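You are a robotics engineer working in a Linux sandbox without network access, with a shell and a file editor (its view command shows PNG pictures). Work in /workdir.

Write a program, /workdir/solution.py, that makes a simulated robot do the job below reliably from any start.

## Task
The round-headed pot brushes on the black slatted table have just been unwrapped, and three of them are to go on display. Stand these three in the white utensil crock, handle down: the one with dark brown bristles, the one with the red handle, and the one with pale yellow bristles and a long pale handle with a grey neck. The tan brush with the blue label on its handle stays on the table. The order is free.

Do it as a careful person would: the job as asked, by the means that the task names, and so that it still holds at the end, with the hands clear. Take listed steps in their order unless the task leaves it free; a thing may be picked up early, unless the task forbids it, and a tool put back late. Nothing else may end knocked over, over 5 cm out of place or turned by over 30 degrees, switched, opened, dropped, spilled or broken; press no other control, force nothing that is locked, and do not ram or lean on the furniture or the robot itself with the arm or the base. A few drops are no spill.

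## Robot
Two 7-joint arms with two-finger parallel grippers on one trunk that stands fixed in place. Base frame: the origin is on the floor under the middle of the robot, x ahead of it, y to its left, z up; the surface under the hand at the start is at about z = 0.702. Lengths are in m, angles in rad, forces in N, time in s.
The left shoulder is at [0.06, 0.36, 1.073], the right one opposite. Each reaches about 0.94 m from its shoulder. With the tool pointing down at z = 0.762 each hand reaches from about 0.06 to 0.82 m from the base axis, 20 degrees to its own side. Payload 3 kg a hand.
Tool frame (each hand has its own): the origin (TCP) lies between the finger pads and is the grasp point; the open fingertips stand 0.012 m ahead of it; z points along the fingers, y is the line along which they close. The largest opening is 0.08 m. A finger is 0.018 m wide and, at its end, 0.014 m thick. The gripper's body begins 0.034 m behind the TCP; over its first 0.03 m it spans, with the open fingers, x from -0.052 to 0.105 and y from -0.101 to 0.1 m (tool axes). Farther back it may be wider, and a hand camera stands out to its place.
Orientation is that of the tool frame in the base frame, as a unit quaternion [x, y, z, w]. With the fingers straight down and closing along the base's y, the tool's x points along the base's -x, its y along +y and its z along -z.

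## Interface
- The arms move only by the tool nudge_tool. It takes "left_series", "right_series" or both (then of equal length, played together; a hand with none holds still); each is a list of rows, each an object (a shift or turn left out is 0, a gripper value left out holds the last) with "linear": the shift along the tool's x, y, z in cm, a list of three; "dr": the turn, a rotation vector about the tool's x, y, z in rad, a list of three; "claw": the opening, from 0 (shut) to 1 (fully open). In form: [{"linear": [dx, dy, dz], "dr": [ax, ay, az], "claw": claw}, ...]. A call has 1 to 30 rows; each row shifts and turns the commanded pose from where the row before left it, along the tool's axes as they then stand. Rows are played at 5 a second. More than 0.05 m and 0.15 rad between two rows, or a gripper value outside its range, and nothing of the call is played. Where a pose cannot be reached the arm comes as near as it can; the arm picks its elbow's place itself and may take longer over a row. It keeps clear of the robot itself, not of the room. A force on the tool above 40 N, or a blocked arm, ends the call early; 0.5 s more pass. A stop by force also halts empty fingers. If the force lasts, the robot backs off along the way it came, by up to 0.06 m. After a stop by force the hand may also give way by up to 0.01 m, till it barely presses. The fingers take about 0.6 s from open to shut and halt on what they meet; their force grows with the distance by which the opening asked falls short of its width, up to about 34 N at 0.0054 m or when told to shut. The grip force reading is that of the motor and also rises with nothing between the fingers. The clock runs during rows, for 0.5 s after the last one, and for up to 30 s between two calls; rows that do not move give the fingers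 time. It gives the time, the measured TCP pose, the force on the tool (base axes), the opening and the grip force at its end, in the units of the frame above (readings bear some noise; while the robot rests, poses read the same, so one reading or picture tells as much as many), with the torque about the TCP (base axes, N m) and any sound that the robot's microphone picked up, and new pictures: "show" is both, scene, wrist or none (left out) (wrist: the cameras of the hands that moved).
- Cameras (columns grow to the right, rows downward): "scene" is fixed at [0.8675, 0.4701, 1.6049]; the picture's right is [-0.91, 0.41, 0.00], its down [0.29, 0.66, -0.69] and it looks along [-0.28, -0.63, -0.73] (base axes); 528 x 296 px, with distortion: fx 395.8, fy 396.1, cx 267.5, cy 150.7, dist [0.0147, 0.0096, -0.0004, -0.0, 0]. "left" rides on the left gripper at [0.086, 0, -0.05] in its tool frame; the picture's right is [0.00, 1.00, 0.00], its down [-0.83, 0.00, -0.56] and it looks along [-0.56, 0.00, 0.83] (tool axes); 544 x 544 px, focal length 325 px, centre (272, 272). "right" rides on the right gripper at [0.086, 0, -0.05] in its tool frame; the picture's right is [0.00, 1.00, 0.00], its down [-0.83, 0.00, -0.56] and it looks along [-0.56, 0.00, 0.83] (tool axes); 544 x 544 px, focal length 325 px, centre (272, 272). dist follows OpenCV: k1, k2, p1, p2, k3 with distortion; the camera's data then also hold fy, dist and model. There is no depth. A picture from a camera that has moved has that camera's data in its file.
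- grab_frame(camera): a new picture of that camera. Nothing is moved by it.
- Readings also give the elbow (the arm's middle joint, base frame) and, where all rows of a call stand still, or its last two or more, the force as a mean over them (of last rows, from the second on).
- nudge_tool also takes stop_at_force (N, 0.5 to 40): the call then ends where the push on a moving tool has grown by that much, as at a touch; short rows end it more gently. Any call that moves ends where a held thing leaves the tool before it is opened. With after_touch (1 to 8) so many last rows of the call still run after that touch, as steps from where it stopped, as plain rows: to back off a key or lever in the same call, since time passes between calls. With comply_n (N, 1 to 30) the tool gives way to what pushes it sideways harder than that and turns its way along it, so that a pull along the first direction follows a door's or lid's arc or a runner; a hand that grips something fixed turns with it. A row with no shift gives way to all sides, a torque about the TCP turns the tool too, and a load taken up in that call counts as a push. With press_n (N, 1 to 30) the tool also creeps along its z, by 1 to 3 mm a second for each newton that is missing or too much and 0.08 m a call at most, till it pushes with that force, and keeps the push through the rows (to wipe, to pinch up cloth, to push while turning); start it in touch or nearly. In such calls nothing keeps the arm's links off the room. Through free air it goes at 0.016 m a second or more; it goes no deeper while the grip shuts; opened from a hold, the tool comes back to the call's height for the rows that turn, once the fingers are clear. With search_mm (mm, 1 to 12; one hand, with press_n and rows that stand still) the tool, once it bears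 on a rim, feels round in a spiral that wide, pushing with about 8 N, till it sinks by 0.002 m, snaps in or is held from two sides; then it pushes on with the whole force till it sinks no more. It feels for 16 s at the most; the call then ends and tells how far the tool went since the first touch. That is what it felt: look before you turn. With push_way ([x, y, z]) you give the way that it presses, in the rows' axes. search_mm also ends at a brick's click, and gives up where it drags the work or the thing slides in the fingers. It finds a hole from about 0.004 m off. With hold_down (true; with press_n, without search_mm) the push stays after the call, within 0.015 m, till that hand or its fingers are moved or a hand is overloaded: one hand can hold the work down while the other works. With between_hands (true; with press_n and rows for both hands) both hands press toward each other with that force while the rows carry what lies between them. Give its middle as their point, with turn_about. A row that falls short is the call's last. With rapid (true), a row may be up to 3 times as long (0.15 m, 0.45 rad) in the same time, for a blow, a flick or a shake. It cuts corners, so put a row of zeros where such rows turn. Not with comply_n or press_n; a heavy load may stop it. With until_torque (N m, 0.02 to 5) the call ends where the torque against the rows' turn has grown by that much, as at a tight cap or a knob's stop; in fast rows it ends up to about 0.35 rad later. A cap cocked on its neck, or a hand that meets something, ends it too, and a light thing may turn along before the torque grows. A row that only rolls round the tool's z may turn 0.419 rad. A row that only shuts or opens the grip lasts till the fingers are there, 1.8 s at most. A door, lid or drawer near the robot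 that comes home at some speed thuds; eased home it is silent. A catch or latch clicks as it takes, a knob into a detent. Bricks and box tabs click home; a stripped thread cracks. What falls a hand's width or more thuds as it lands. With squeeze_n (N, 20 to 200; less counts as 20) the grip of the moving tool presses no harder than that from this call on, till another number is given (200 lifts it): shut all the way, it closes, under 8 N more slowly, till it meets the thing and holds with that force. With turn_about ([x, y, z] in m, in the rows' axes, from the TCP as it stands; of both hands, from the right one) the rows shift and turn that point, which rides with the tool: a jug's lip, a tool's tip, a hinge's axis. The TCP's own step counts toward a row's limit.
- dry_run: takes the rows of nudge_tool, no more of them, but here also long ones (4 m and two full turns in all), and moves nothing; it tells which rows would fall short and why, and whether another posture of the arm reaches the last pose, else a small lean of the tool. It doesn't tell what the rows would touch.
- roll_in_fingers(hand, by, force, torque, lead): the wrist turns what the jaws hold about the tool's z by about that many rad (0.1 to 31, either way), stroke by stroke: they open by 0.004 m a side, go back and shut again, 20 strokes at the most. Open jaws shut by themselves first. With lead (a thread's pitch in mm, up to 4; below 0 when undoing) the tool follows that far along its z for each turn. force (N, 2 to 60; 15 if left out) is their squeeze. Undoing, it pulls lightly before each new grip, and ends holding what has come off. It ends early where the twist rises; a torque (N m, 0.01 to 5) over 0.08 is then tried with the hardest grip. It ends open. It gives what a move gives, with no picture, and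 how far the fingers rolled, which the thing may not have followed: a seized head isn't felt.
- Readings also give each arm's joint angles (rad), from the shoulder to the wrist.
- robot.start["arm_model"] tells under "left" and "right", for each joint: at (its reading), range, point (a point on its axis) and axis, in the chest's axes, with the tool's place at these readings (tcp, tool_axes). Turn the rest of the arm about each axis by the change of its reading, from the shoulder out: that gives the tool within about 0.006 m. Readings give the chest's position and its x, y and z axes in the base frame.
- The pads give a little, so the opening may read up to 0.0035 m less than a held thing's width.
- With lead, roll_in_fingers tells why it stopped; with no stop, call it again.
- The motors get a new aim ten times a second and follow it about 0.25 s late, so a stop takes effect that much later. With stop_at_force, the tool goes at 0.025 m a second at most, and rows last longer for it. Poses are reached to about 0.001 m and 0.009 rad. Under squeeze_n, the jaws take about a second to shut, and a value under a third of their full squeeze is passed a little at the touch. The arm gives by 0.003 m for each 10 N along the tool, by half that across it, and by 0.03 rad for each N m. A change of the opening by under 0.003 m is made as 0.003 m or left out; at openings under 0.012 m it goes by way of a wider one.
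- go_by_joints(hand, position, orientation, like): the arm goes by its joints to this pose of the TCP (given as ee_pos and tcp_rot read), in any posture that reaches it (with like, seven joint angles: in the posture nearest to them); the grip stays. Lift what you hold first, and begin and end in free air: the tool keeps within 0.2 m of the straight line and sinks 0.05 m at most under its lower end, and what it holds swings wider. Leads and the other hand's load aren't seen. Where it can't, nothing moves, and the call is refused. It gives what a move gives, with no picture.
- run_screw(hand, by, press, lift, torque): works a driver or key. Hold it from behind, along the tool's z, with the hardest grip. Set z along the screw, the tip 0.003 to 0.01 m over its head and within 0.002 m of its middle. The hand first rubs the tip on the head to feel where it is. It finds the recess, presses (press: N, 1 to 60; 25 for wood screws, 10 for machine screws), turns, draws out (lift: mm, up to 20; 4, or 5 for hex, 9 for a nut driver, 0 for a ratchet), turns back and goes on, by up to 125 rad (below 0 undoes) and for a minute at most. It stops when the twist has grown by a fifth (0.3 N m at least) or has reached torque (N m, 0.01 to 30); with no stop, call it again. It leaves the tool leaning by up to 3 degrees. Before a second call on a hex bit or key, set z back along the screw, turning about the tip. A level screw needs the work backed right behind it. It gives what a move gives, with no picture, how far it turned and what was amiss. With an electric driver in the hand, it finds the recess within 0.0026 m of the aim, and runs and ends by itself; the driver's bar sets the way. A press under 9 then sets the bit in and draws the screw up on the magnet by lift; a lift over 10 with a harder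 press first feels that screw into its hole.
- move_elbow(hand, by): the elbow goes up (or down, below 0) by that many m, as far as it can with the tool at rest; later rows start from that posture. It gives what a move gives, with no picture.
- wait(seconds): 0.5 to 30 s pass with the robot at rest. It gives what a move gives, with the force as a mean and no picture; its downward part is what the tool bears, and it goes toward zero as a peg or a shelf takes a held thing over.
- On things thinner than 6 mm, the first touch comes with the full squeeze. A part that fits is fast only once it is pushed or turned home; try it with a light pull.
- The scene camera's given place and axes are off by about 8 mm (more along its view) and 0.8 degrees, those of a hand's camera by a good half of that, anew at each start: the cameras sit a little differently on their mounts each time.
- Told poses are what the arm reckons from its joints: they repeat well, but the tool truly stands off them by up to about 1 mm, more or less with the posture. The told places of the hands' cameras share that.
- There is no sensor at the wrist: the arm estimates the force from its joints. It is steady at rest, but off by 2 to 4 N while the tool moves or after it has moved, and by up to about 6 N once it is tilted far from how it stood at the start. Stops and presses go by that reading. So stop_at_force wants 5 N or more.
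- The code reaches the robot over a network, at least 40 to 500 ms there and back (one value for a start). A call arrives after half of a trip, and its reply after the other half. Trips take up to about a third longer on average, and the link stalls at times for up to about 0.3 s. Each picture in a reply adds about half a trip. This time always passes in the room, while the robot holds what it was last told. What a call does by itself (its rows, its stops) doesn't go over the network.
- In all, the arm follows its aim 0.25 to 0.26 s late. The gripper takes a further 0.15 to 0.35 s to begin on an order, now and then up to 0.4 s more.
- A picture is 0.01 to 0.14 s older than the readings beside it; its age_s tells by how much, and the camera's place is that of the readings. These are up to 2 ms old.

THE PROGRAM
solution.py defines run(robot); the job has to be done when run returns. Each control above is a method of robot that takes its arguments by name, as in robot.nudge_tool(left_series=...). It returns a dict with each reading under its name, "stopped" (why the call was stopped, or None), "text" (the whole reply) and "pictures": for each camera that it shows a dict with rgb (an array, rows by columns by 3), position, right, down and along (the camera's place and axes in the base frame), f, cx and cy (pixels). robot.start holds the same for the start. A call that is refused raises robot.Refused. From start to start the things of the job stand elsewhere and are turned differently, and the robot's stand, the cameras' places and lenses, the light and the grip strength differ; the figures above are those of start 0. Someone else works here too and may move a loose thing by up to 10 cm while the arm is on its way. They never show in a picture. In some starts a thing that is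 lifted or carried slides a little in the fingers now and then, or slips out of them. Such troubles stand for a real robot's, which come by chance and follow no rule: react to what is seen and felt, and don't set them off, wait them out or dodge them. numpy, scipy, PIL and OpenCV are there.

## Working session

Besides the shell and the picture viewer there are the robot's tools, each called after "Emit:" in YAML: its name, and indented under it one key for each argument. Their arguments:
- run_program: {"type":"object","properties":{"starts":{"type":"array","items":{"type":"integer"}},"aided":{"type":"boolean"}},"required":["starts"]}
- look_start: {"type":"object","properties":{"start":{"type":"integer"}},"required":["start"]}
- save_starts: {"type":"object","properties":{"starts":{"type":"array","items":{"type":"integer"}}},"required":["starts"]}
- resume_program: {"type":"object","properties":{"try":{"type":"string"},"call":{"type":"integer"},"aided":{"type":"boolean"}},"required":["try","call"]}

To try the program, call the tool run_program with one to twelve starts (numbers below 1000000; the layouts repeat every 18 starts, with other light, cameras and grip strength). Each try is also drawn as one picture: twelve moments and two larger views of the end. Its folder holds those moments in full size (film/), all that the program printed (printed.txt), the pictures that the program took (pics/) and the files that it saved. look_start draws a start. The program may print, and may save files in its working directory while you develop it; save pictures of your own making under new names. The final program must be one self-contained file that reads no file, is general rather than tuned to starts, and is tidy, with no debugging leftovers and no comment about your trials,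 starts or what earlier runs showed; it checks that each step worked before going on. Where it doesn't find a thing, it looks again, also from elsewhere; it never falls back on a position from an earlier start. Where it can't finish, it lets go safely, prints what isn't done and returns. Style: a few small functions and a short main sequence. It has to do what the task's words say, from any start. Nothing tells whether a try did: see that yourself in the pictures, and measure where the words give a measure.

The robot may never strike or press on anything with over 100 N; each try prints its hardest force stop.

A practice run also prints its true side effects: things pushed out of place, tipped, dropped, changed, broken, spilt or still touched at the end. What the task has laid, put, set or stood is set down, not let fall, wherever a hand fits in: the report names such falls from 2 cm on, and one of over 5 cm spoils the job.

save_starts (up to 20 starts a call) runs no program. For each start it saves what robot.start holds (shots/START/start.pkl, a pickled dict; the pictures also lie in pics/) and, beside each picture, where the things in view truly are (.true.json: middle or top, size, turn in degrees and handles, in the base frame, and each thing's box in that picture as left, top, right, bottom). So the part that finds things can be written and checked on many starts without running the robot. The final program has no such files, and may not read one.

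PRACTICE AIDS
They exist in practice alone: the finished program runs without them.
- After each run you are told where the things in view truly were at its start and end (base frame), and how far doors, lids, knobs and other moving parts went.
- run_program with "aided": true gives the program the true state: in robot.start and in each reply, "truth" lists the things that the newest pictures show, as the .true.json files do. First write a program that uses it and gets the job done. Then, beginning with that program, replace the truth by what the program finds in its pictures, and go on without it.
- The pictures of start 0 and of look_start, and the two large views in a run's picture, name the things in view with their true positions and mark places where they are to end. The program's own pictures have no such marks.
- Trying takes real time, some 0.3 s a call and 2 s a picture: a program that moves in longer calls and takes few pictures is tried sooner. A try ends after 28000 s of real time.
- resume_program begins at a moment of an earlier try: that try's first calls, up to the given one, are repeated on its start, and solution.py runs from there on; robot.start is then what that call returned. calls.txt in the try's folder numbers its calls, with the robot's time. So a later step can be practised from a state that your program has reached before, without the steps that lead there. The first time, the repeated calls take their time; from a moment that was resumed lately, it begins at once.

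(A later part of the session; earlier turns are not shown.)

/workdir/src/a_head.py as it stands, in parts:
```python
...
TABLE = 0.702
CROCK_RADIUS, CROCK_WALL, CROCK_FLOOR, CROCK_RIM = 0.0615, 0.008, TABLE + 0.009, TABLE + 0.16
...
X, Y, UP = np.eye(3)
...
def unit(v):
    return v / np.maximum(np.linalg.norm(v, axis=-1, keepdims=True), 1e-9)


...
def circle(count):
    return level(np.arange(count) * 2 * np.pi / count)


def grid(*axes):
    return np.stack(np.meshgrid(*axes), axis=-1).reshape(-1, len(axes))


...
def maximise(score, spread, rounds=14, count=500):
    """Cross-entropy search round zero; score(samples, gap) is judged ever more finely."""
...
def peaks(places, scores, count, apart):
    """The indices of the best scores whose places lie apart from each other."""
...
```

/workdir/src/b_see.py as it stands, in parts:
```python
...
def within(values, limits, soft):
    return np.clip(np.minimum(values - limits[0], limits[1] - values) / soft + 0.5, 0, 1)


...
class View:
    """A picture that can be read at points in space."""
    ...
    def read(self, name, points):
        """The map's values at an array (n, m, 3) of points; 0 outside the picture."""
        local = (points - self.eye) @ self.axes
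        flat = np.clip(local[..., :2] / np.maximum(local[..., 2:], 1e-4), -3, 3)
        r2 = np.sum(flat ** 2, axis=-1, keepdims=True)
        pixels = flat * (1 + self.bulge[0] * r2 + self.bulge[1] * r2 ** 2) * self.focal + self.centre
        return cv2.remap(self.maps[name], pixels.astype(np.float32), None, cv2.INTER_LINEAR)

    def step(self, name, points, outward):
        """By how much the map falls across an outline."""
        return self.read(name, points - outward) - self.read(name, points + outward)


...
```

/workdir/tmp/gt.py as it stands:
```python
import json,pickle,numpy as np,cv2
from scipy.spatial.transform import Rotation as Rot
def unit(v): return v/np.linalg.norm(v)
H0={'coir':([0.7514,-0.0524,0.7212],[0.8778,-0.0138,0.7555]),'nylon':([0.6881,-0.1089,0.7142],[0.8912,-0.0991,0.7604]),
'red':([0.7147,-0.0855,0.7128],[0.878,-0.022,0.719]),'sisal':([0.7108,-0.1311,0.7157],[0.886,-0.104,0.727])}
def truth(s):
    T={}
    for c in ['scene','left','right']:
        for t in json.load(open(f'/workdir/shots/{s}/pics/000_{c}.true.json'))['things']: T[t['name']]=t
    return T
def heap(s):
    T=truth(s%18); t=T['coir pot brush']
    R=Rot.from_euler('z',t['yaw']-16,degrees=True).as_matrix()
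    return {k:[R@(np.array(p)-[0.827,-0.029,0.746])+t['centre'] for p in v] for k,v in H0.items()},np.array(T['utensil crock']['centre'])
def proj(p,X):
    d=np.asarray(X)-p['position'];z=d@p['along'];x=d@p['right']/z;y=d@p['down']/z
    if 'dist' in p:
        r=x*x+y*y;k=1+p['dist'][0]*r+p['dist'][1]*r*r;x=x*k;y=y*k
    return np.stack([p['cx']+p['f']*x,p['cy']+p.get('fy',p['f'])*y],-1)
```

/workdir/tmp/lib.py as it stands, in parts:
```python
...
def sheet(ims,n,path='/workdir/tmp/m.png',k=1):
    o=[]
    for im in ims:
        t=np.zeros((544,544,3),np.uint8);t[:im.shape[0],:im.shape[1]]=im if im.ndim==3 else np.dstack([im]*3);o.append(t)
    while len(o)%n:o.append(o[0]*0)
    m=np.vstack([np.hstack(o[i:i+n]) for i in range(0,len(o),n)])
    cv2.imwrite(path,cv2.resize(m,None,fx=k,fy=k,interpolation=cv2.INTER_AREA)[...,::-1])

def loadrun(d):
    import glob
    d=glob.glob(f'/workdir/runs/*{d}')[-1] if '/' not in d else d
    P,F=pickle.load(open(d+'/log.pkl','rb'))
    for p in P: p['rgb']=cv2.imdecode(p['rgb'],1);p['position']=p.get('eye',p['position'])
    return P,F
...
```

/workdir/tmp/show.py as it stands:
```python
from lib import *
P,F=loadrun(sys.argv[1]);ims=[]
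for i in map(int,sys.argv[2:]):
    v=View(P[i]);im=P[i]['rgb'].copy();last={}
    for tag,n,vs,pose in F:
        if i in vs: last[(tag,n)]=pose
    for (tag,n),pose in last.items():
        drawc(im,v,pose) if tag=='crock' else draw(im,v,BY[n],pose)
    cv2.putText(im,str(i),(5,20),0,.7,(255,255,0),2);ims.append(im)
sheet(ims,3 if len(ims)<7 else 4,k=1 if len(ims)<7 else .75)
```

```bash
cd /workdir && cut -c1-250 runs/007_start199/log.txt | sed -n 8,50p; echo; cut -c1-250 runs/007_start202/log.txt | grep -B3 "SETBACK" | head -50
```

```text
    crock q 0.60 [ 0.38  -0.287  0.862] ERR [-0. -3.]
== pick_up dark brown
5 pic 2 scene
    spot dark brown q 0.86 [0.874 0.053 0.755] [0.925 0.243 0.291] [-0.28  -0.08   0.957] ERR [ 7 19 -7]
    plan left [0.715 0.072 1.12 ] z [ 0. -0. -1.] x [-0.924  0.383 -0.   ] {'left': -0.08, 'right': 0.76}
6 go_by l t13 [0.715 0.073 1.12 ] w 0.0801 F [0.6, -1.2, 0.0] q [ 0.41  0.55  0.    1.16 -0.    1.43  0.02] dlike 0.00  
7 pic 3 left
    spot dark brown q 0.86 [0.871 0.03  0.758] [0.936 0.254 0.244] [-0.222 -0.111  0.969] ERR [-1 -3  1]
    plan right [0.789 0.008 0.738] z [ 0.3    0.082 -0.95 ] x [-0.917 -0.249 -0.311] {'left': 0.5, 'right': 0.35}
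8 go_by l t17 [0.33  0.631 1.153] w 0.0801 F [1.2, -0.8, 0.7] q [-0.77 -0.56 -0.01  2.4  -0.    1.3   0.  ] dlike 0.01  
9 nudge r t19 [ 0.33  -0.629  1.153] w 0.0358 F [0.8, -0.6, 0.5] q [-0.78 -0.56 -0.    2.4  -0.01  1.3   0.01]   
    plan right [0.775 0.    0.96 ] z [ 0.  0. -1.] x [-0.924 -0.383 -0.   ] {'right': 5.43}
10 go_by r t23 [ 0.791 -0.057  0.96 ] w 0.0358 F [1.0, -0.8, 0.3] q [ 0.38  1.    0.03  0.8  -0.02  1.34  0.01] dlike 0.03  
11 pic 4 right
12 go_by_joints REFUSED [0.7593835274793662, 0.058094721341078674, 0.96] it found no way there; nothing moved
13 nudge r t25 [0.771 0.009 0.96 ] w 0.0358 F [0.8, -0.7, 0.0] q [ 0.47  1.18  0.03  0.47 -0.03  1.49  0.09]   
!! SETBACK in pick_up the hand was held up
== clear_hands
14 nudge r t27 [0.771 0.009 0.96 ] w 0.0448 F [1.3, -0.4, 0.4] q [ 0.47  1.17  0.03  0.49 -0.03  1.48  0.09]   
15 nudge r t28 [0.77  0.009 0.971] w 0.0448 F [0.7, -1.0, 0.0] q [ 0.47  1.17  0.03  0.47 -0.03  1.5   0.09]   
16 go_by r t32 [ 0.33  -0.63   1.153] w 0.0448 F [1.3, -0.8, 0.8] q [-0.77 -0.56 -0.01  2.41 -0.01  1.3   0.01] dlike 0.02  
== survey
    plan left [ 0.337 -0.287  1.12 ] z [ 0.  0. -1.] x [-1. -0. -0.] {'left': -0.1, 'right': 0.12}
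17 go_by l t37 [ 0.336 -0.287  1.119] w 0.0801 F [1.0, -0.1, 0.0] q [ 1.15  0.5   0.03  1.24 -0.02  1.4   1.18] dlike 0.03  
18 pic 5 left
    crock q 0.53 [ 0.38  -0.287  0.862] ERR [-0. -3.]
== pick_up dark brown
    plan left [0.79  0.063 1.12 ] z [ 0. -0. -1.] x [-0.924  0.383 -0.   ] {'left': 7.92, 'right': 17.43}
19 go_by_joints REFUSED [0.7903215176119744, 0.06317516898394106, 1.12] it found no way there; nothing moved
20 nudge l t42 [0.746 0.027 1.118] w 0.0801 F [0.0, -1.8, -0.4] q [ 0.47  0.93 -0.07  0.51  0.06  1.69  0.08]   
!! SETBACK in pick_up the hand was held up
== clear_hands
21 nudge l t43 [0.746 0.027 1.118] w 0.0801 F [0.4, -1.3, 0.1] q [ 0.47  0.94 -0.07  0.5   0.06  1.7   0.08]   
22 nudge l t44 [0.745 0.027 1.121] w 0.0801 F [0.3, -0.4, -1.2] q [ 0.47  0.95 -0.06  0.47  0.06  1.71  0.08]   
23 go_by l t48 [0.33  0.63  1.153] w 0.0801 F [1.7, -0.8, -0.1] q [-0.77 -0.56 -0.02  2.4  -0.    1.3   0.  ] dlike 0.02  
== survey
    plan left [ 0.337 -0.287  1.12 ] z [ 0.  0. -1.] x [-1. -0. -0.] {'left': -0.1, 'right': 0.12}
24 go_by l t53 [ 0.336 -0.288  1.12 ] w 0.0801 F [1.0, -0.5, -0.4] q [ 1.13  0.5   0.04  1.24 -0.02  1.4   1.18] dlike 0.04  
25 pic 6 left
    crock q 0.56 [ 0.38  -0.287  0.862] ERR [-0. -3.]
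== pick_up dark brown
    plan left [0.784 0.03  1.12 ] z [ 0.  0. -1.] x [-1. -0. -0.] {'left': 10.22, 'right': 17.43}
26 go_by_joints REFUSED [0.7836895034990565, 0.02983378252173248, 1.12] it found no way there; nothing moved

    plan left [0.781 0.023 0.96 ] z [ 0. -0. -1.] x [-0.924  0.383 -0.   ] {'left': 11.08}
9 go_by_joints REFUSED [0.7978218935618113, -0.034668903842632944, 0.96] it found no way there; nothing moved
10 nudge l t16 [0.767 0.005 1.017] w 0.0356 F [0.6, -0.1, -0.7] q [ 0.47  1.11 -0.02  0.45  0.02  1.58  0.07]   
!! SETBACK in pick_up the hand was held up
--
    plan left [0.796 0.065 1.12 ] z [ 0. -0. -1.] x [-0.924  0.383 -0.   ] {'left': 9.25, 'right': 21.08}
16 go_by_joints REFUSED [0.7957690308415616, 0.06528427256355235, 1.12] it found no way there; nothing moved
17 nudge l t30 [0.752 0.042 1.12 ] w 0.0446 F [0.7, 1.1, -0.3] q [ 0.44  0.95 -0.02  0.48  0.02  1.71  0.09]   
!! SETBACK in pick_up the hand was held up
--
    plan left [0.789 0.033 1.12 ] z [ 0.  0. -1.] x [-1. -0. -0.] {'left': 11.63, 'right': 21.08}
23 go_by_joints REFUSED [0.7893513641067839, 0.03302048314050219, 1.12] it found no way there; nothing moved
24 nudge l t44 [0.735 0.01  1.12 ] w 0.0446 F [0.1, 1.1, -0.7] q [ 0.49  0.91 -0.05  0.55  0.04  1.68  0.47]   
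!! SETBACK in pick_up the hand was held up
--
    plan left [0.814 0.093 1.12 ] z [ 0. -0. -1.] x [-0.707  0.707 -0.   ] {'left': 11.94, 'right': 21.11}
30 go_by_joints REFUSED [0.8140449994618185, 0.09263619251892245, 1.12] it found no way there; nothing moved
31 nudge l t57 [0.759 0.06  1.12 ] w 0.0446 F [-0.1, 0.1, -0.4] q [ 0.41  0.98 -0.    0.42 -0.    1.74 -0.25]   
!! SETBACK in pick_up the hand was held up
--
50 nudge r t91 [ 0.797 -0.052  0.739] w 0.0151 F [0.3, -1.6, 2.2] q [ 0.41  1.2  -0.01  1.09 -0.12  0.63  0.42]   
51 nudge r t93 [ 0.778 -0.054  0.817] w 0.0151 F [1.1, -1.8, -2.3] q [ 0.42  0.95 -0.    1.34 -0.12  0.63  0.43]   
52 nudge r t95 [ 0.754 -0.054  0.922] w 0.0 F [0.4, -1.8, -0.5] q [ 0.43  0.7   0.    1.49 -0.12  0.72  0.43]  STOP stopped in row 4 (right hand): the held thing left the tool; the commanded pose is now the 
!! SETBACK in pick_up it slipped out of the fingers
--
58 go_by l t109 [0.33  0.63  1.153] w 0.0446 F [0.7, 0.2, -0.6] q [-0.77 -0.56 -0.02  2.41 -0.    1.29  0.  ] dlike 0.02  
59 go_by_joints REFUSED [0.8094673203951304, -0.07775414272961424, 1.12] it found no way there; nothing moved
60 nudge r t114 [ 0.778 -0.112  1.124] w 0.0448 F [0.2, -2.5, -0.8] q [ 0.21  0.98  0.45  0.45 -0.38  1.74  0.08]   
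!! SETBACK in pick_up the hand was held up
--
66 go_by l t128 [0.33  0.63  1.153] w 0.0446 F [1.2, 1.4, -0.4] q [-0.77 -0.56 -0.02  2.4  -0.01  1.3   0.01] dlike 0.02  
67 go_by_joints REFUSED [0.8028990594685553, -0.044733265178856216, 1.12] it found no way there; nothing moved
68 nudge r t133 [ 0.768 -0.087  1.124] w 0.0448 F [0.5, -3.0, 0.9] q [ 0.21  0.96  0.52  0.5  -0.42  1.73  0.52]   
!! SETBACK in pick_up the hand was held up
--
74 go_by l t147 [0.329 0.63  1.153] w 0.0446 F [1.2, 0.7, -0.9] q [-0.77 -0.56 -0.02  2.41 -0.01  1.29  0.01] dlike 0.02  
75 go_by_joints REFUSED [0.8094673203951304, -0.07775414272961424, 1.12] it found no way there; nothing moved
76 nudge r t153 [ 0.779 -0.113  1.121] w 0.0448 F [0.2, -2.4, 0.1] q [ 0.22  1.    0.44  0.43 -0.37  1.75  0.08]   
!! SETBACK in pick_up the hand was held up
--
    fit red-handled q [0.29 0.8  0.62 0.63 0.54] [0.877 0.032 0.72 ] [0.925 0.375 0.055] [-0.155  0.241  0.958] ERR [1 0 0]
    plan right [ 0.768 -0.012  0.716] z [ 0.116  0.047 -0.992] x [-0.92  -0.373 -0.125] {'right': 0.79}
94 nudge r t184 [ 0.763 -0.015  0.758] w 0.0358 F [-0.3, -1.2, 1.0] q [ 0.45  1.12  0.01  1.14 -0.04  0.74  0.1 ]  STOP stopped in row 1 (right hand): the force on the tool changed by as much as was asked; the  
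!! SETBACK in pick_up the hand was held up
--
    plan left [0.782 0.071 1.12 ] z [ 0. -0. -1.] x [-0.924  0.383 -0.   ] {'left': 6.29, 'right': 13.21}
101 go_by_joints REFUSED [0.7819861214072712, 0.0710842652048605, 1.12] it found no way there; nothing moved
102 nudge l t198 [0.76  0.061 1.119] w 0.0446 F [-0.6, 0.2, 0.5] q [ 0.42  0.97 -0.04  0.44  0.04  1.73  0.03]   
!! SETBACK in pick_up the hand was held up
--
```

```bash
cd /workdir && cut -c1-230 runs/007_start203/log.txt | grep -B7 -A3 "SETBACK" | head -120
```

```text
30 nudge l t54 [0.499 0.355 0.947] w 0.0452 F [1.4, 0.2, -2.2] q [-1.96  0.7   1.7   2.73  0.37  0.37 -2.05]   
31 nudge l t55 [0.466 0.423 1.015] w 0.0452 F [1.5, -1.6, -2.3] q [-2.41  0.75  1.97  2.71  0.25  0.69 -1.96]   
32 go_by l t61 [0.33  0.63  1.153] w 0.0452 F [0.7, -0.7, 0.0] q [-0.78 -0.56 -0.01  2.4  -0.    1.3   0.  ] dlike 0.01  
== lower_into_crock right
== survey
    plan right [0.543 0.173 1.12 ] z [ 0. -0. -1.] x [-0.924  0.383 -0.   ] {'right': 0.43}
33 go_by r t63 [0.489 0.292 1.061] w 0.0 F [-1.0, -1.2, -0.5] q [ 0.98  0.53 -0.04  1.5   0.52  0.7   0.34] dlike 0.89 STOP stopped (right hand): the held thing left the tool; the commanded pose is now the measured 
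!! SETBACK in survey it slipped out of the fingers
!! SETBACK in lower_into_crock it slipped out of the fingers
== clear_hands
34 nudge r t64 [0.489 0.291 1.06 ] w 0.0452 F [-1.0, -1.6, -1.2] q [ 0.98  0.53 -0.04  1.5   0.52  0.7   0.34]   
35 nudge r t66 [0.488 0.238 1.144] w 0.0452 F [-0.5, 0.5, -2.1] q [ 0.95  0.33 -0.06  1.6   0.49  0.81  0.35]   
--
    crock q 0.51 [0.533 0.028 0.862] ERR [1. 0.]
    fit dark brown q [0.93 0.44 0.69] [0.543 0.173 1.1  ] [-0.007 -0.009  1.   ] [0.383 0.924 0.011] ERR [-2  1 -1]
    plan right [-0.001 -0.007 -0.016] z [0.173 0.981 0.086] x [-0.015 -0.084  0.996] {'right': 0.64}
72 go_by r t139 [0.529 0.003 1.056] w 0.0328 F [0.6, -0.9, -2.2] q [0.65 0.12 0.   1.97 0.07 1.   0.79] dlike 0.00  
73 pic 19 right
    fit dark brown q [0.94 0.5  0.72] [0.526 0.004 1.038] [-0.032 -0.079  0.996] [0.184 0.979 0.084] ERR [-1 -2 -1]
    crock q 0.69 [ 0.454 -0.082  0.862] ERR [ -78. -110.]
!! SETBACK in lower_into_crock the crock is no longer where it was
== lower_into_crock right
== survey
    plan right [0.523 0.047 1.12 ] z [ 0. -0. -1.] x [-0.707  0.707 -0.   ] {'right': 0.77}
--
    standing dark brown q 0.0 [ 0.398 -0.014  0.846] [ 0.023 -0.002  1.   ] [ 1.    -0.001 -0.023] ERR [  -4   27 -130]
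    fit pale yellow q [0.95 0.82 0.88] [0.441 0.011 1.16 ] [-0.008 -0.009  1.   ] [0.707 0.708 0.012] ERR [ 1  0 -1]
    plan right [0.007 0.041 0.077] z [ 0.173  0.979 -0.112] x [0.019 0.11  0.994] {'right': 0.75}
120 go_by r t229 [0.405 0.052 1.175] w 0.0328 F [-0.9, -0.3, -2.1] q [ 0.94 -0.01 -0.04  1.79 -0.06  1.47  1.08] dlike 0.04  
121 pic 34 right
    fit pale yellow q [0.99 0.8  0.9 ] [0.402 0.05  1.156] [0.008 0.116 0.993] [ 0.186  0.976 -0.115] ERR [0 0 0]
    crock q 0.26 [0.348 0.017 0.862] ERR [-184.  -11.]
!! SETBACK in lower_into_crock the crock is no longer where it was
== lower_into_crock right
== survey
    plan right [0.193 0.008 1.178] z [ 0.  0. -1.] x [-0.383 -0.924 -0.   ] {'right': 0.7}
--
148 nudge l t285 [ 0.339 -0.15   1.12 ] w 0.0361 F [0.6, 0.0, -0.5] q [ 1.06  0.07  0.01  1.85 -0.    1.22  1.07]   
    plan left [0.666 0.163 1.036] z [-0. -0. -1.] x [ 0.707  0.707 -0.   ] {'left': -0.47}
149 go_by l t290 [0.626 0.209 1.036] w 0.0361 F [-0.4, -1.4, 0.0] q [ 0.33  0.15 -0.08  1.98  0.01  1.02 -2.1 ] dlike 0.08  
150 pic 45 left
151 go_by l t292 [0.705 0.117 1.036] w 0.0361 F [0.4, 0.7, 0.1] q [ 0.36  0.46 -0.    1.51  0.    1.17 -1.99] dlike 0.01  
152 pic 46 left
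    fit dark brown q [ 0.    0.05 -0.    0.02] [0.568 0.072 0.761] [-0.719 -0.617  0.32 ] [0.229 0.225 0.947] ERR [-126  -18  -13]
!! SETBACK in pick_up it is no longer where it was
== clear_hands
153 nudge l t294 [0.704 0.117 1.036] w 0.0452 F [0.3, 0.3, -0.7] q [ 0.36  0.46  0.    1.51  0.    1.16 -2.  ]   
154 nudge l t295 [0.704 0.118 1.136] w 0.0452 F [1.1, -0.6, -0.3] q [ 0.35  0.43  0.01  1.3  -0.    1.4  -2.  ]   
--
169 nudge l t323 [0.621 0.543 0.77 ] w 0.0361 F [0.8, -0.4, -0.4] q [-0.28  0.62 -0.03  2.06 -0.04  0.43  0.87]   
170 pic 53 left
    fit red-handled q [0.74 0.99 0.7  0.73 0.86] [0.664 0.642 0.721] [0.415 0.909 0.042] [-0.06  -0.018  0.998] ERR [-3  0  2]
    plan left [0.62  0.547 0.718] z [ 0.017  0.038 -0.999] x [-0.415 -0.909 -0.042] {'left': 0.07}
171 nudge l t326 [0.619 0.547 0.718] w 0.0361 F [1.1, 0.1, 1.4] q [-0.29  0.75 -0.03  2.01 -0.03  0.36  0.86]   
172 nudge l t328 [0.619 0.546 0.718] w 0.0183 F [0.6, -1.1, -0.3] q [-0.29  0.75 -0.03  2.   -0.03  0.36  0.86]   
173 nudge l t330 [0.619 0.543 0.799] w 0.0 F [-0.4, 0.0, -0.2] q [-0.28  0.55 -0.04  2.09 -0.03  0.47  0.86]  STOP stopped in row 6 (left hand): the held thing left the tool; the commanded pose is now the  
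!! SETBACK in pick_up it slipped out of the fingers
== clear_hands
174 nudge l t332 [0.619 0.543 0.799] w 0.0451 F [-0.9, -0.3, -0.3] q [-0.28  0.55 -0.04  2.08 -0.03  0.48  0.86]   
175 nudge l t333 [0.616 0.539 0.899] w 0.0451 F [1.2, 0.0, -0.4] q [-0.26  0.33 -0.05  2.12 -0.03  0.66  0.86]   
--
195 nudge l t376 [ 0.339 -0.15   1.12 ] w 0.0361 F [1.3, -1.2, -0.4] q [ 1.08  0.07 -0.01  1.85  0.    1.22  1.07]   
    plan left [0.665 0.164 1.036] z [-0. -0. -1.] x [ 0.707  0.707 -0.   ] {'left': -0.48}
196 go_by l t382 [0.625 0.209 1.036] w 0.0361 F [0.1, -0.4, -0.2] q [ 0.34  0.14 -0.08  1.98  0.01  1.02 -2.1 ] dlike 0.08  
197 pic 61 left
198 go_by l t384 [0.705 0.118 1.036] w 0.0361 F [-0.3, 0.2, 0.3] q [ 0.36  0.46 -0.    1.51  0.    1.17 -2.  ] dlike 0.00  
199 pic 62 left
    fit dark brown q [ 0.    0.04 -0.    0.02] [0.569 0.071 0.76 ] [-0.707 -0.64   0.301] [0.229 0.195 0.954] ERR [-127  -15  -16]
!! SETBACK in pick_up it is no longer where it was
== clear_hands
200 nudge l t386 [0.704 0.119 1.037] w 0.0451 F [0.6, 0.0, -0.6] q [ 0.36  0.46 -0.    1.51  0.    1.17 -2.  ]   
201 nudge l t387 [0.704 0.119 1.136] w 0.0451 F [-0.1, -0.6, 0.0] q [ 0.35  0.43  0.01  1.31 -0.    1.4  -1.99]   
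--
    standing dark brown q 0.0 [ 0.552 -0.166  0.846] [ 0.028 -0.003  1.   ] [ 1.    -0.003 -0.028] ERR [  1 179  24]
    fit red-handled q [0.97 0.66 0.81] [ 0.513 -0.12   1.218] [-0.021  0.002  1.   ] [0.38  0.925 0.006] ERR [-2  1  0]
    plan right [-0.029  0.024  0.043] z [-0.761  0.639 -0.112] x [-0.086  0.072  0.994] {'right': 0.92}
239 go_by r t465 [ 0.492 -0.114  1.237] w 0.0326 F [-0.1, -0.3, -1.2] q [ 0.64 -0.21 -0.07  1.88 -0.13  1.46 -0.27] dlike 0.08  
240 pic 74 right
    fit red-handled q [0.99 0.7  0.84] [ 0.493 -0.117  1.218] [-0.083  0.087  0.993] [-0.761  0.638 -0.12 ] ERR [-1  0  0]
    crock q 0.28 [ 0.437 -0.133  0.862] ERR [ -95. -162.]
!! SETBACK in lower_into_crock the crock is no longer where it was
== lower_into_crock right
== survey
    plan right [ 0.272 -0.099  1.237] z [ 0.  0. -1.] x [-0.707 -0.707 -0.   ] {'right': 0.78}
--
246 pic 77 right
    fit red-handled q [0.91 0.7  0.8 ] [0.471 0.067 1.216] [-0.088  0.047  0.995] [ 0.    -0.999  0.047] ERR [-1 -1 -2]
    crock q 0.43 [0.529 0.03  0.862] ERR [-3.  1.]
247 nudge r t485 [0.478 0.054 1.058] w 0.0326 F [-0.7, -1.0, -1.9] q [ 0.72  0.12  0.09  1.97 -0.16  1.03 -2.23]   
248 pic 78 right
    fit red-handled q [0.91 0.68 0.8 ] [0.482 0.056 1.039] [-0.101  0.067  0.993] [-0.012 -0.998  0.066] ERR [-1  1 -2]
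    crock q 0.20 [ 0.543 -0.103  0.862] ERR [  11. -132.]
!! SETBACK in lower_into_crock the crock is no longer where it was
== lower_into_crock right
== survey
    plan right [0.511 0.062 1.237] z [ 0. -0. -1.] x [-0.924  0.383 -0.   ] {'right': 0.72}
--
    standing pale yellow q 0.21 [ 0.625 -0.208  0.924] [ 0.374 -0.17   0.912] [ 0.776  0.595 -0.207] ERR [  57  229 -121]
    fit red-handled q [0.92 0.67 0.79] [ 0.573 -0.113  1.218] [-0.016  0.007  1.   ] [0.702 0.712 0.006] ERR [-2  0 -1]
    plan right [-0.007  0.037  0.043] z [-0.173  0.979 -0.112] x [-0.019  0.11   0.994] {'right': 0.88}
259 go_by r t505 [ 0.53  -0.082  1.236] w 0.0326 F [0.1, -0.6, -3.9] q [ 0.57 -0.    0.01  1.64 -0.11  1.56  0.42] dlike 0.01  
260 pic 84 right
    fit red-handled q [1.   0.69 0.85] [ 0.527 -0.085  1.218] [-0.03   0.11   0.993] [-0.163  0.98  -0.113] ERR [-1 -1 -1]
    crock q 0.32 [ 0.45  -0.108  0.862] ERR [ -82. -137.]
!! SETBACK in lower_into_crock the crock is no longer where it was
== lower_into_crock right
== survey
    plan right [ 0.286 -0.074  1.236] z [ 0.  0. -1.] x [-0.707 -0.707 -0.   ] {'right': 0.75}
--
    spot pale yellow q 0.53 [0.818 0.058 0.758] [-0.751  0.614  0.245] [ 0.243 -0.089  0.966] ERR [-326 -166  -14]
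    plan right [0.885 0.003 0.738] z [ 0.038  0.411 -0.911] x [ 0.751 -0.614 -0.245] {'left': 393.28, 'right': 44.93}
285 go_by l t565 [0.33  0.631 1.153] w 0.0451 F [0.6, 0.0, 0.1] q [-0.77 -0.56 -0.01  2.4  -0.01  1.3   0.01] dlike 0.01  
286 nudge r t566 [ 0.33  -0.63   1.153] w 0.0356 F [1.2, 0.3, -0.2] q [-0.77 -0.56 -0.01  2.4  -0.01  1.3   0.01]   
    plan right [ 0.832 -0.023  1.036] z [ 0.  0. -1.] x [-0.924 -0.383 -0.   ] {'right': 72.22}
287 go_by_joints REFUSED [0.869505100868086, 0.02354828913697998, 1.0362] it found no way there; nothing moved
288 nudge r t571 [ 0.788 -0.073  1.052] w 0.0356 F [-0.5, -0.8, -0.6] q [ 0.26  1.09  0.44  0.44 -0.39  1.65  0.22]   
!! SETBACK in pick_up the hand was held up
== clear_hands
289 nudge r t573 [ 0.788 -0.073  1.052] w 0.0446 F [-0.4, 0.6, -0.8] q [ 0.26  1.09  0.44  0.44 -0.39  1.65  0.22]   
290 nudge r t574 [ 0.788 -0.073  1.057] w 0.0446 F [-0.4, 0.1, -0.7] q [ 0.26  1.06  0.42  0.48 -0.37  1.63  0.22]   
```

View /workdir/runs/007_start203/film.png

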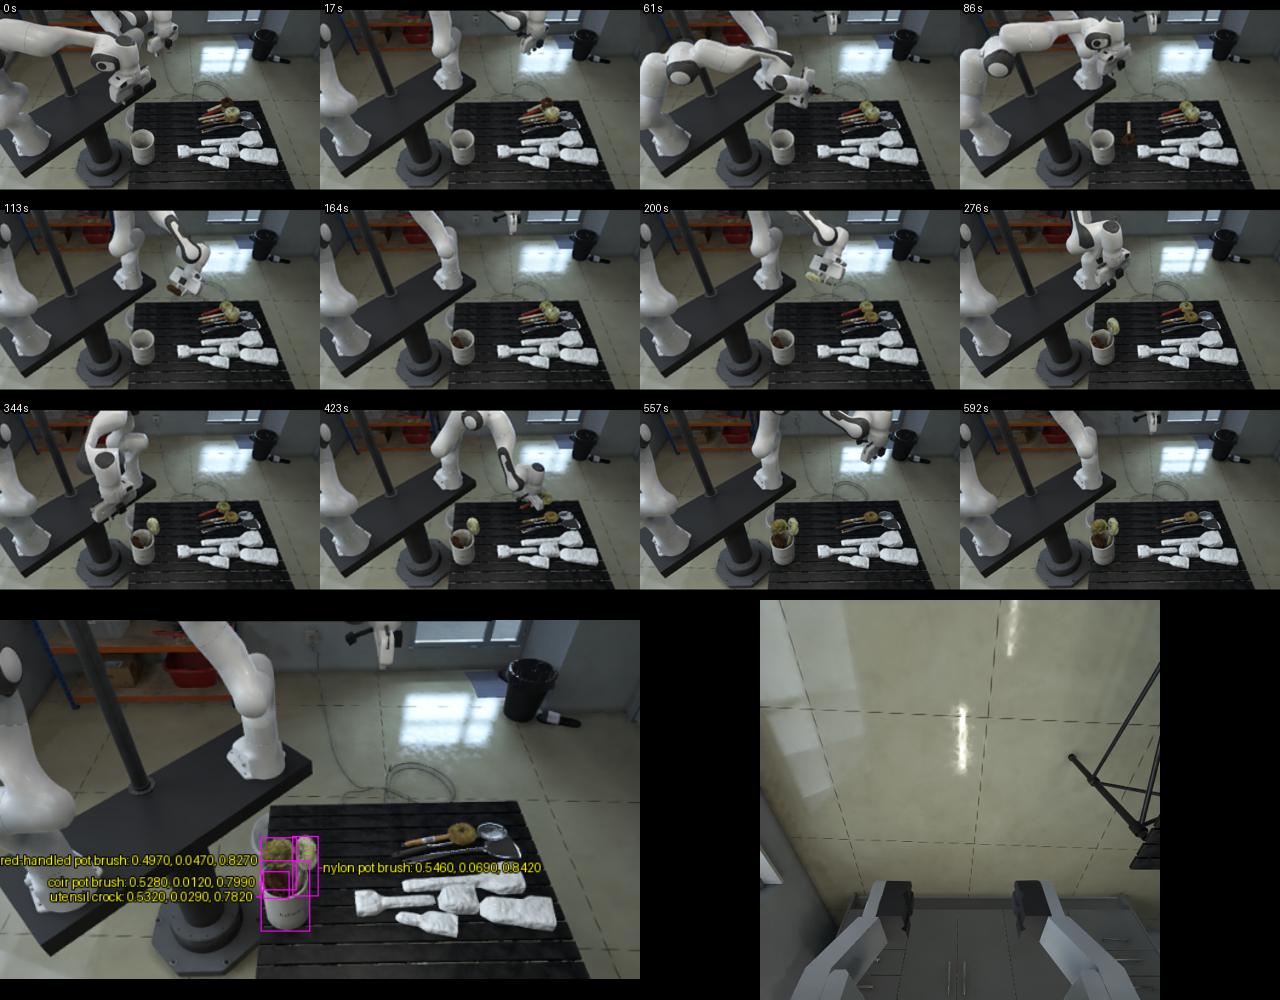

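```bash
cd /workdir && grep -n -B1 "crock q" runs/007_start203/log.txt | grep -v "^--" | cut -c1-120 | grep -A0 "crock q" | awk '{print}' | head -60; python3 tmp/show.py 007_start203 19 33 34 44 74 78
```

```text
3:    crock q 0.58 [0.528 0.032 0.862] ERR [-4.  4.]
--
8:    crock q 0.65 [0.529 0.027 0.862] ERR [-3. -1.]
--
64:    crock q 0.66 [0.53  0.027 0.862] ERR [-2. -1.]
--
116:    crock q 0.51 [0.533 0.028 0.862] ERR [1. 0.]
--
122:    crock q 0.69 [ 0.454 -0.082  0.862] ERR [ -78. -110.]
--
129:    crock q 0.49 [0.531 0.027 0.862] ERR [-1. -1.]
--
135:    crock q 0.63 [0.531 0.027 0.862] ERR [-1. -1.]
--
139:    crock q 0.57 [0.531 0.028 0.862] ERR [-1.  0.]
--
149:    crock q 0.66 [0.53  0.027 0.862] ERR [-2. -1.]
--
196:    crock q 0.48 [ 0.391 -0.016  0.862] ERR [-141.  -44.]
--
211:    crock q 0.26 [0.348 0.017 0.862] ERR [-184.  -11.]
--
218:    crock q 0.78 [0.532 0.032 0.862] ERR [-0.  4.]
--
225:    crock q 0.35 [0.531 0.027 0.862] ERR [-1. -1.]
--
229:    crock q 0.34 [0.531 0.026 0.862] ERR [-1. -2.]
--
239:    crock q 0.54 [ 0.541 -0.178  0.862] ERR [   9. -207.]
--
286:    crock q 0.77 [0.529 0.025 0.862] ERR [-3. -4.]
--
327:    crock q 0.61 [ 0.546 -0.184  0.862] ERR [  14. -213.]
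--
374:    crock q 0.69 [0.529 0.024 0.862] ERR [-3. -5.]
--
424:    crock q 0.70 [ 0.548 -0.165  0.862] ERR [  16. -194.]
--
441:    crock q 0.28 [ 0.437 -0.133  0.862] ERR [ -95. -162.]
--
448:    crock q 0.89 [0.533 0.029 0.862] ERR [ 1. -0.]
--
460:    crock q 0.43 [0.529 0.03  0.862] ERR [-3.  1.]
--
464:    crock q 0.20 [ 0.543 -0.103  0.862] ERR [  11. -132.]
--
472:    crock q 0.40 [ 0.67  -0.284  0.862] ERR [ 138. -313.]
--
474:    crock q 0.54 [0.53  0.031 0.862] ERR [-2.  2.]
--
478:    crock q 0.51 [ 0.542 -0.157  0.862] ERR [  10. -186.]
--
496:    crock q 0.32 [ 0.45  -0.108  0.862] ERR [ -82. -137.]
--
503:    crock q 0.88 [0.532 0.029 0.862] ERR [-0.  0.]
--
511:    crock q 0.58 [0.533 0.028 0.862] ERR [ 1. -1.]
--
515:    crock q 0.50 [0.532 0.029 0.862] ERR [-0.  0.]
--
```

View /workdir/tmp/m.png

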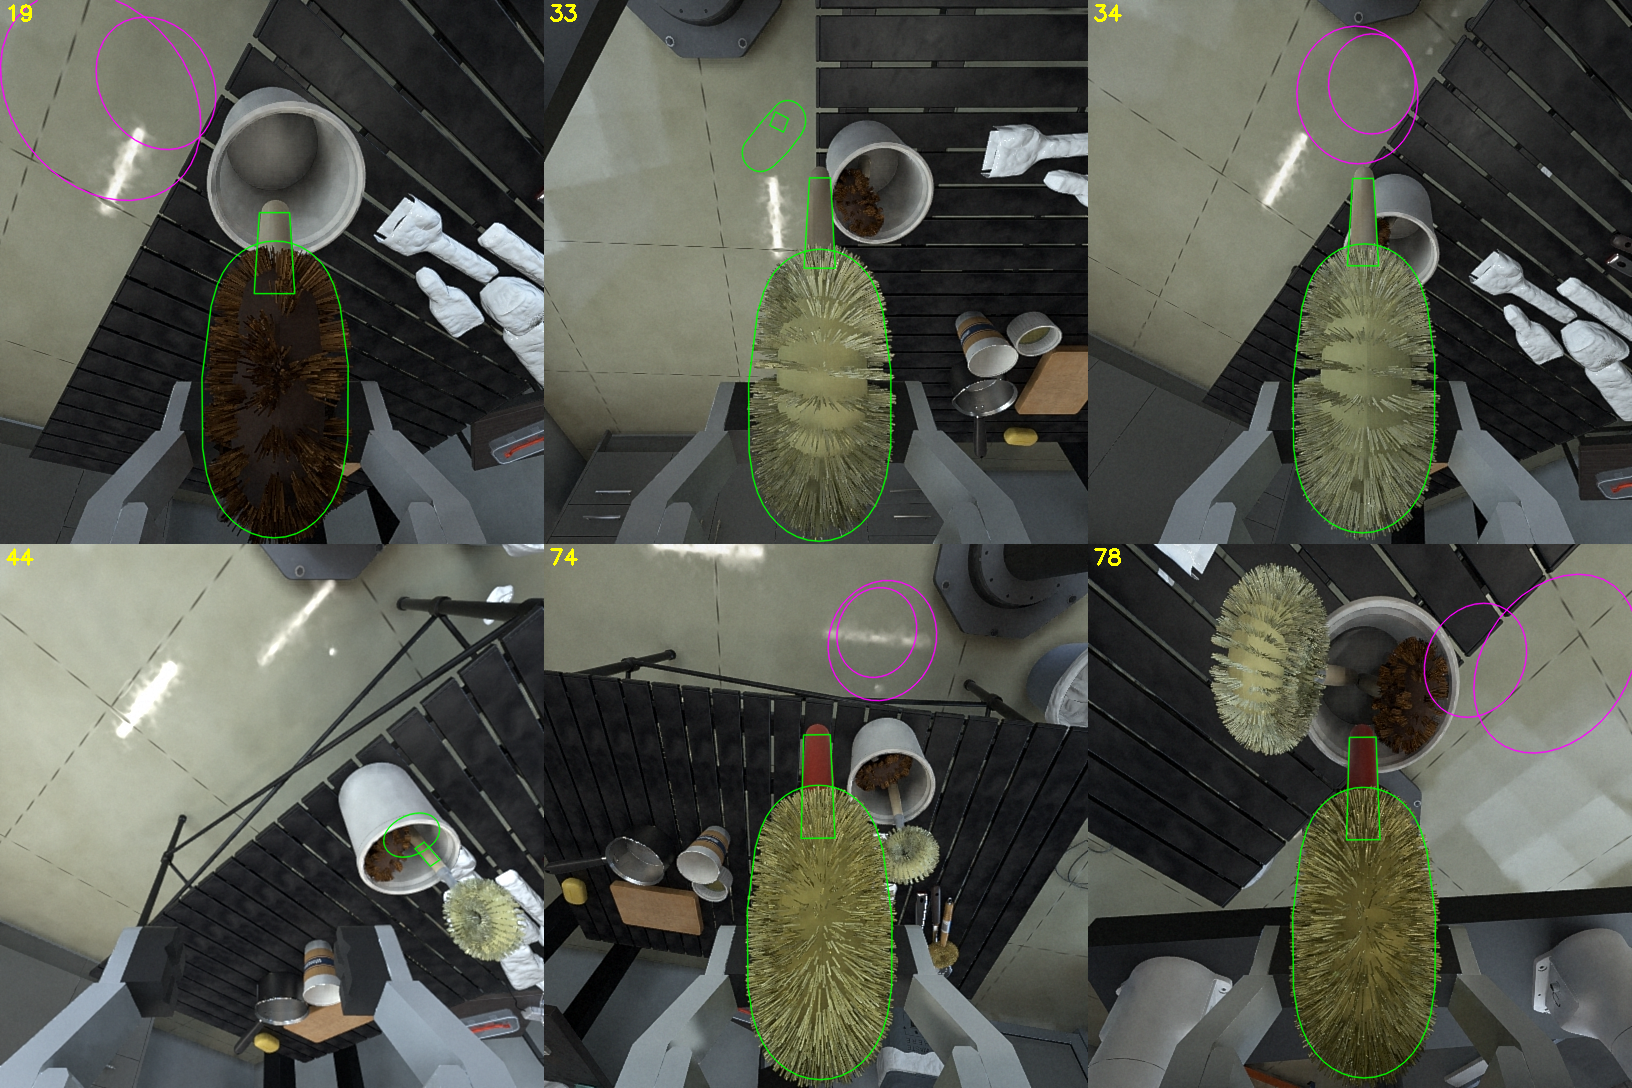

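```bash
cd /workdir && nproc && cat > tmp/crockset.py <<'EOF'
from lib import *
import glob
def crockset(pat='00[5-9]_*'):
    out=[]
    for d in sorted(glob.glob('/workdir/runs/'+pat)):
        try: P,F=loadrun(d)
        except Exception: continue
        seen=[]
        for i in sorted({vs[0] for tag,n,vs,pose in F if tag=='crock'}):
            p=P[i];t=next((t for t in p['truth'] or [] if t['name'].startswith('utensil')),None)
            if t is None: continue
            key=np.r_[p['position'],p['along'],sum(x['centre'][2] for x in p['truth'])]
            if any(np.abs(key-k).max()<0.01 for k in seen): continue
            seen.append(key);out.append((d[-3:]+':%d'%i,p,np.r_[t['centre'][:2],CROCK_RIM]))
    return out
if __name__=='__main__':
    S=crockset();print(len(S));ims=[]
    for n,p,c in S[::max(1,len(S)//12)][:12]:
        log=np.log(cv2.GaussianBlur(p['rgb'].astype(np.float32),(0,0),.8)+6);L=log.mean(2)
        tex=cv2.GaussianBlur(np.abs(L-cv2.GaussianBlur(L,(0,0),2)),(0,0),3)
        v=View(p);im=np.dstack([v.maps['white']*255,v.maps['bristles']*255,np.clip(tex/.05,0,1)*255]).astype(np.uint8);ims+= [p['rgb'],im]
    sheet(ims,6,k=.55)
EOF
cd tmp && python3 crockset.py
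```

```text
2
122
```

View /workdir/tmp/m.png

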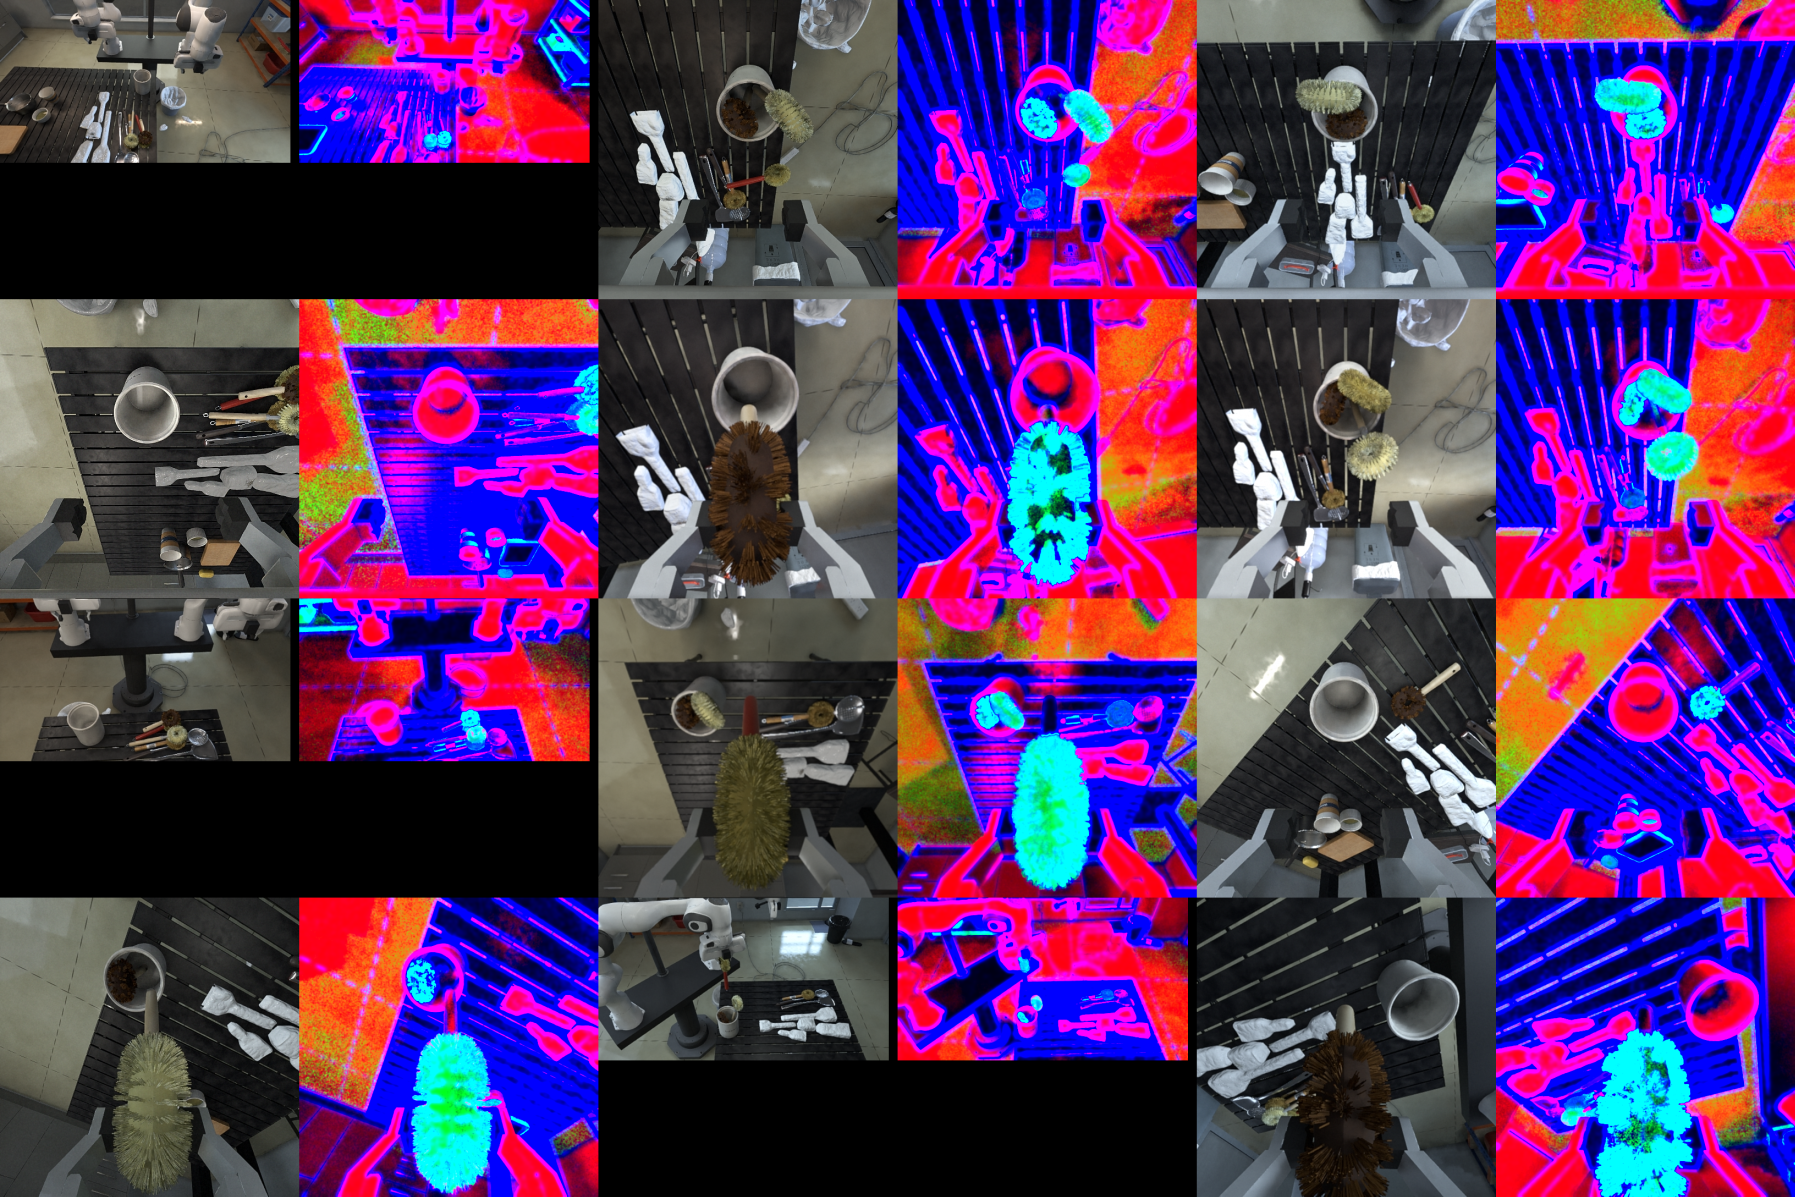

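```bash
cd /workdir/tmp && cat > t7.py <<'EOF'
from crockset import *
import lib
def parts(view, places, gap):
    place, radial = places[:, None], circle(36)
    rim = view.read("light", place + (CROCK_RADIUS - CROCK_WALL / 2) * radial)
    bright = [np.tanh((rim - view.read("light", place + radius * radial)) / 0.3)
                 for radius in (CROCK_RADIUS + gap, CROCK_RADIUS - CROCK_WALL - gap)]
    middle = place - np.linspace(0, CROCK_RIM - TABLE, 6)[:, None] * UP
    side = unit(np.cross(UP, middle - view.eye))
    far = unit((place - view.eye) * [1, 1, 0])
    arc = unit(far + np.linspace(-1.5, 1.5, 7)[:, None] * side[:, :1])
    outline = np.hstack([view.step("white", centre + way * CROCK_RADIUS, way * 2 * gap)
               for centre, way in ((middle, side), (middle, -side), (place, arc), (middle[:, -1:], -arc))]).mean(1)
    white, hidden = (view.read(name, place + (CROCK_RADIUS - 0.005) * radial) for name in ("white", "bristles"))
    return bright,outline,white,hidden
def v0(*a):
    b,o,w,h=parts(*a);return (.25*sum(b).mean(1)+.5*o)*w.mean(1)
def v3(*a):
    b,o,w,h=parts(*a);s=np.maximum(1-h.mean(1),.5);return (.25*(sum(b)*w).mean(1)+.5*o*w.mean(1)/s)/s
def v4(*a):
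    b,o,w,h=parts(*a);s=np.maximum(1-h.mean(1),.5);return (.35*(sum(b)*w).mean(1)+.3*o*w.mean(1))/s
def v5(*a):
    b,o,w,h=parts(*a);s=np.maximum(1-h.mean(1),.5);return (.2*(sum(b)*w).mean(1)+.3*(np.minimum(*b)*w).mean(1)+.3*o*w.mean(1))/s
R=[];S=crockset()
G=grid(np.arange(0.1, 1.1, 0.008), np.arange(-0.9, 0.9, 0.008), [CROCK_RIM])
for n,p,c in S:
    v=View(p);L=v.maps['light'];tex=cv2.GaussianBlur(np.abs(L-cv2.GaussianBlur(L,(0,0),2)),(0,0),3)
    v.maps['bristles']=v.maps['bristles']*within(tex,(.018,9),.012)
    D=np.linalg.norm(G-c,axis=1);row=[];PP=parts(v,G,.006);keep=parts
    for f in (v0,v3,v4,v5):
        parts=lambda *a:PP;s=f();parts=keep
        def ref(pl):
            pl=pl+maximise(lambda sh,gap:f(v,pl+sh,gap+.001),[.006,.006,0],10,200);return f(v,pl[None],.003)[0],pl
        q,pl=ref(c);fp=[ref(G[j]) for j in peaks(G,np.where(D>.04,s,-9),3,.02)];fp=max([x[0] for x in fp if np.linalg.norm(x[1]-c)>.025]+[0])
        row.append([q,fp,1000*np.linalg.norm(pl-c)])
    R.append(row)
R=np.array(R);sc=np.array([p['cam']=='scene' for n,p,c in S]);pickle.dump((R,sc,[n for n,_,_ in S]),open('r7.pkl','wb'))
for m,name in ((sc,'scene'),(~sc,'hand')):
  for k in range(4):
    r=R[m,k];print(name,k,'true',np.percentile(r[:,0],[0,5,25,50]),'false',np.percentile(r[:,1],[50,90,100]),'wrong',(r[:,1]>r[:,0]).sum(),'of',len(r),'err',np.percentile(r[:,2],[50,90,100]))
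EOF
time python3 t7.py
```

```text
scene 0 true [0.045 0.054 0.23  0.508] false [0.227 0.269 0.607] wrong 4 of 12 err [10.317 21.237 42.697]
scene 1 true [0.149 0.207 0.312 0.508] false [0.25  0.269 0.606] wrong 2 of 12 err [11.083 32.81  42.732]
scene 2 true [0.186 0.24  0.38  0.554] false [0.242 0.295 0.665] wrong 3 of 12 err [10.938 32.645 42.942]
scene 3 true [0.049 0.095 0.327 0.469] false [0.182 0.222 0.615] wrong 3 of 12 err [10.911 31.261 43.119]
hand 0 true [0.    0.25  0.367 0.526] false [0.205 0.245 0.351] wrong 5 of 110 err [ 2.292  8.748 13.704]
hand 1 true [0.    0.412 0.548 0.611] false [0.241 0.294 0.469] wrong 1 of 110 err [ 2.465  8.566 12.939]
hand 2 true [0.    0.508 0.596 0.64 ] false [0.236 0.289 0.375] wrong 1 of 110 err [ 2.468  9.203 14.194]
hand 3 true [0.    0.453 0.525 0.591] false [0.183 0.244 0.282] wrong 1 of 110 err [ 2.624  9.388 14.065]
real	2m21.112s
user	2m19.143s
sys	0m2.092s
```

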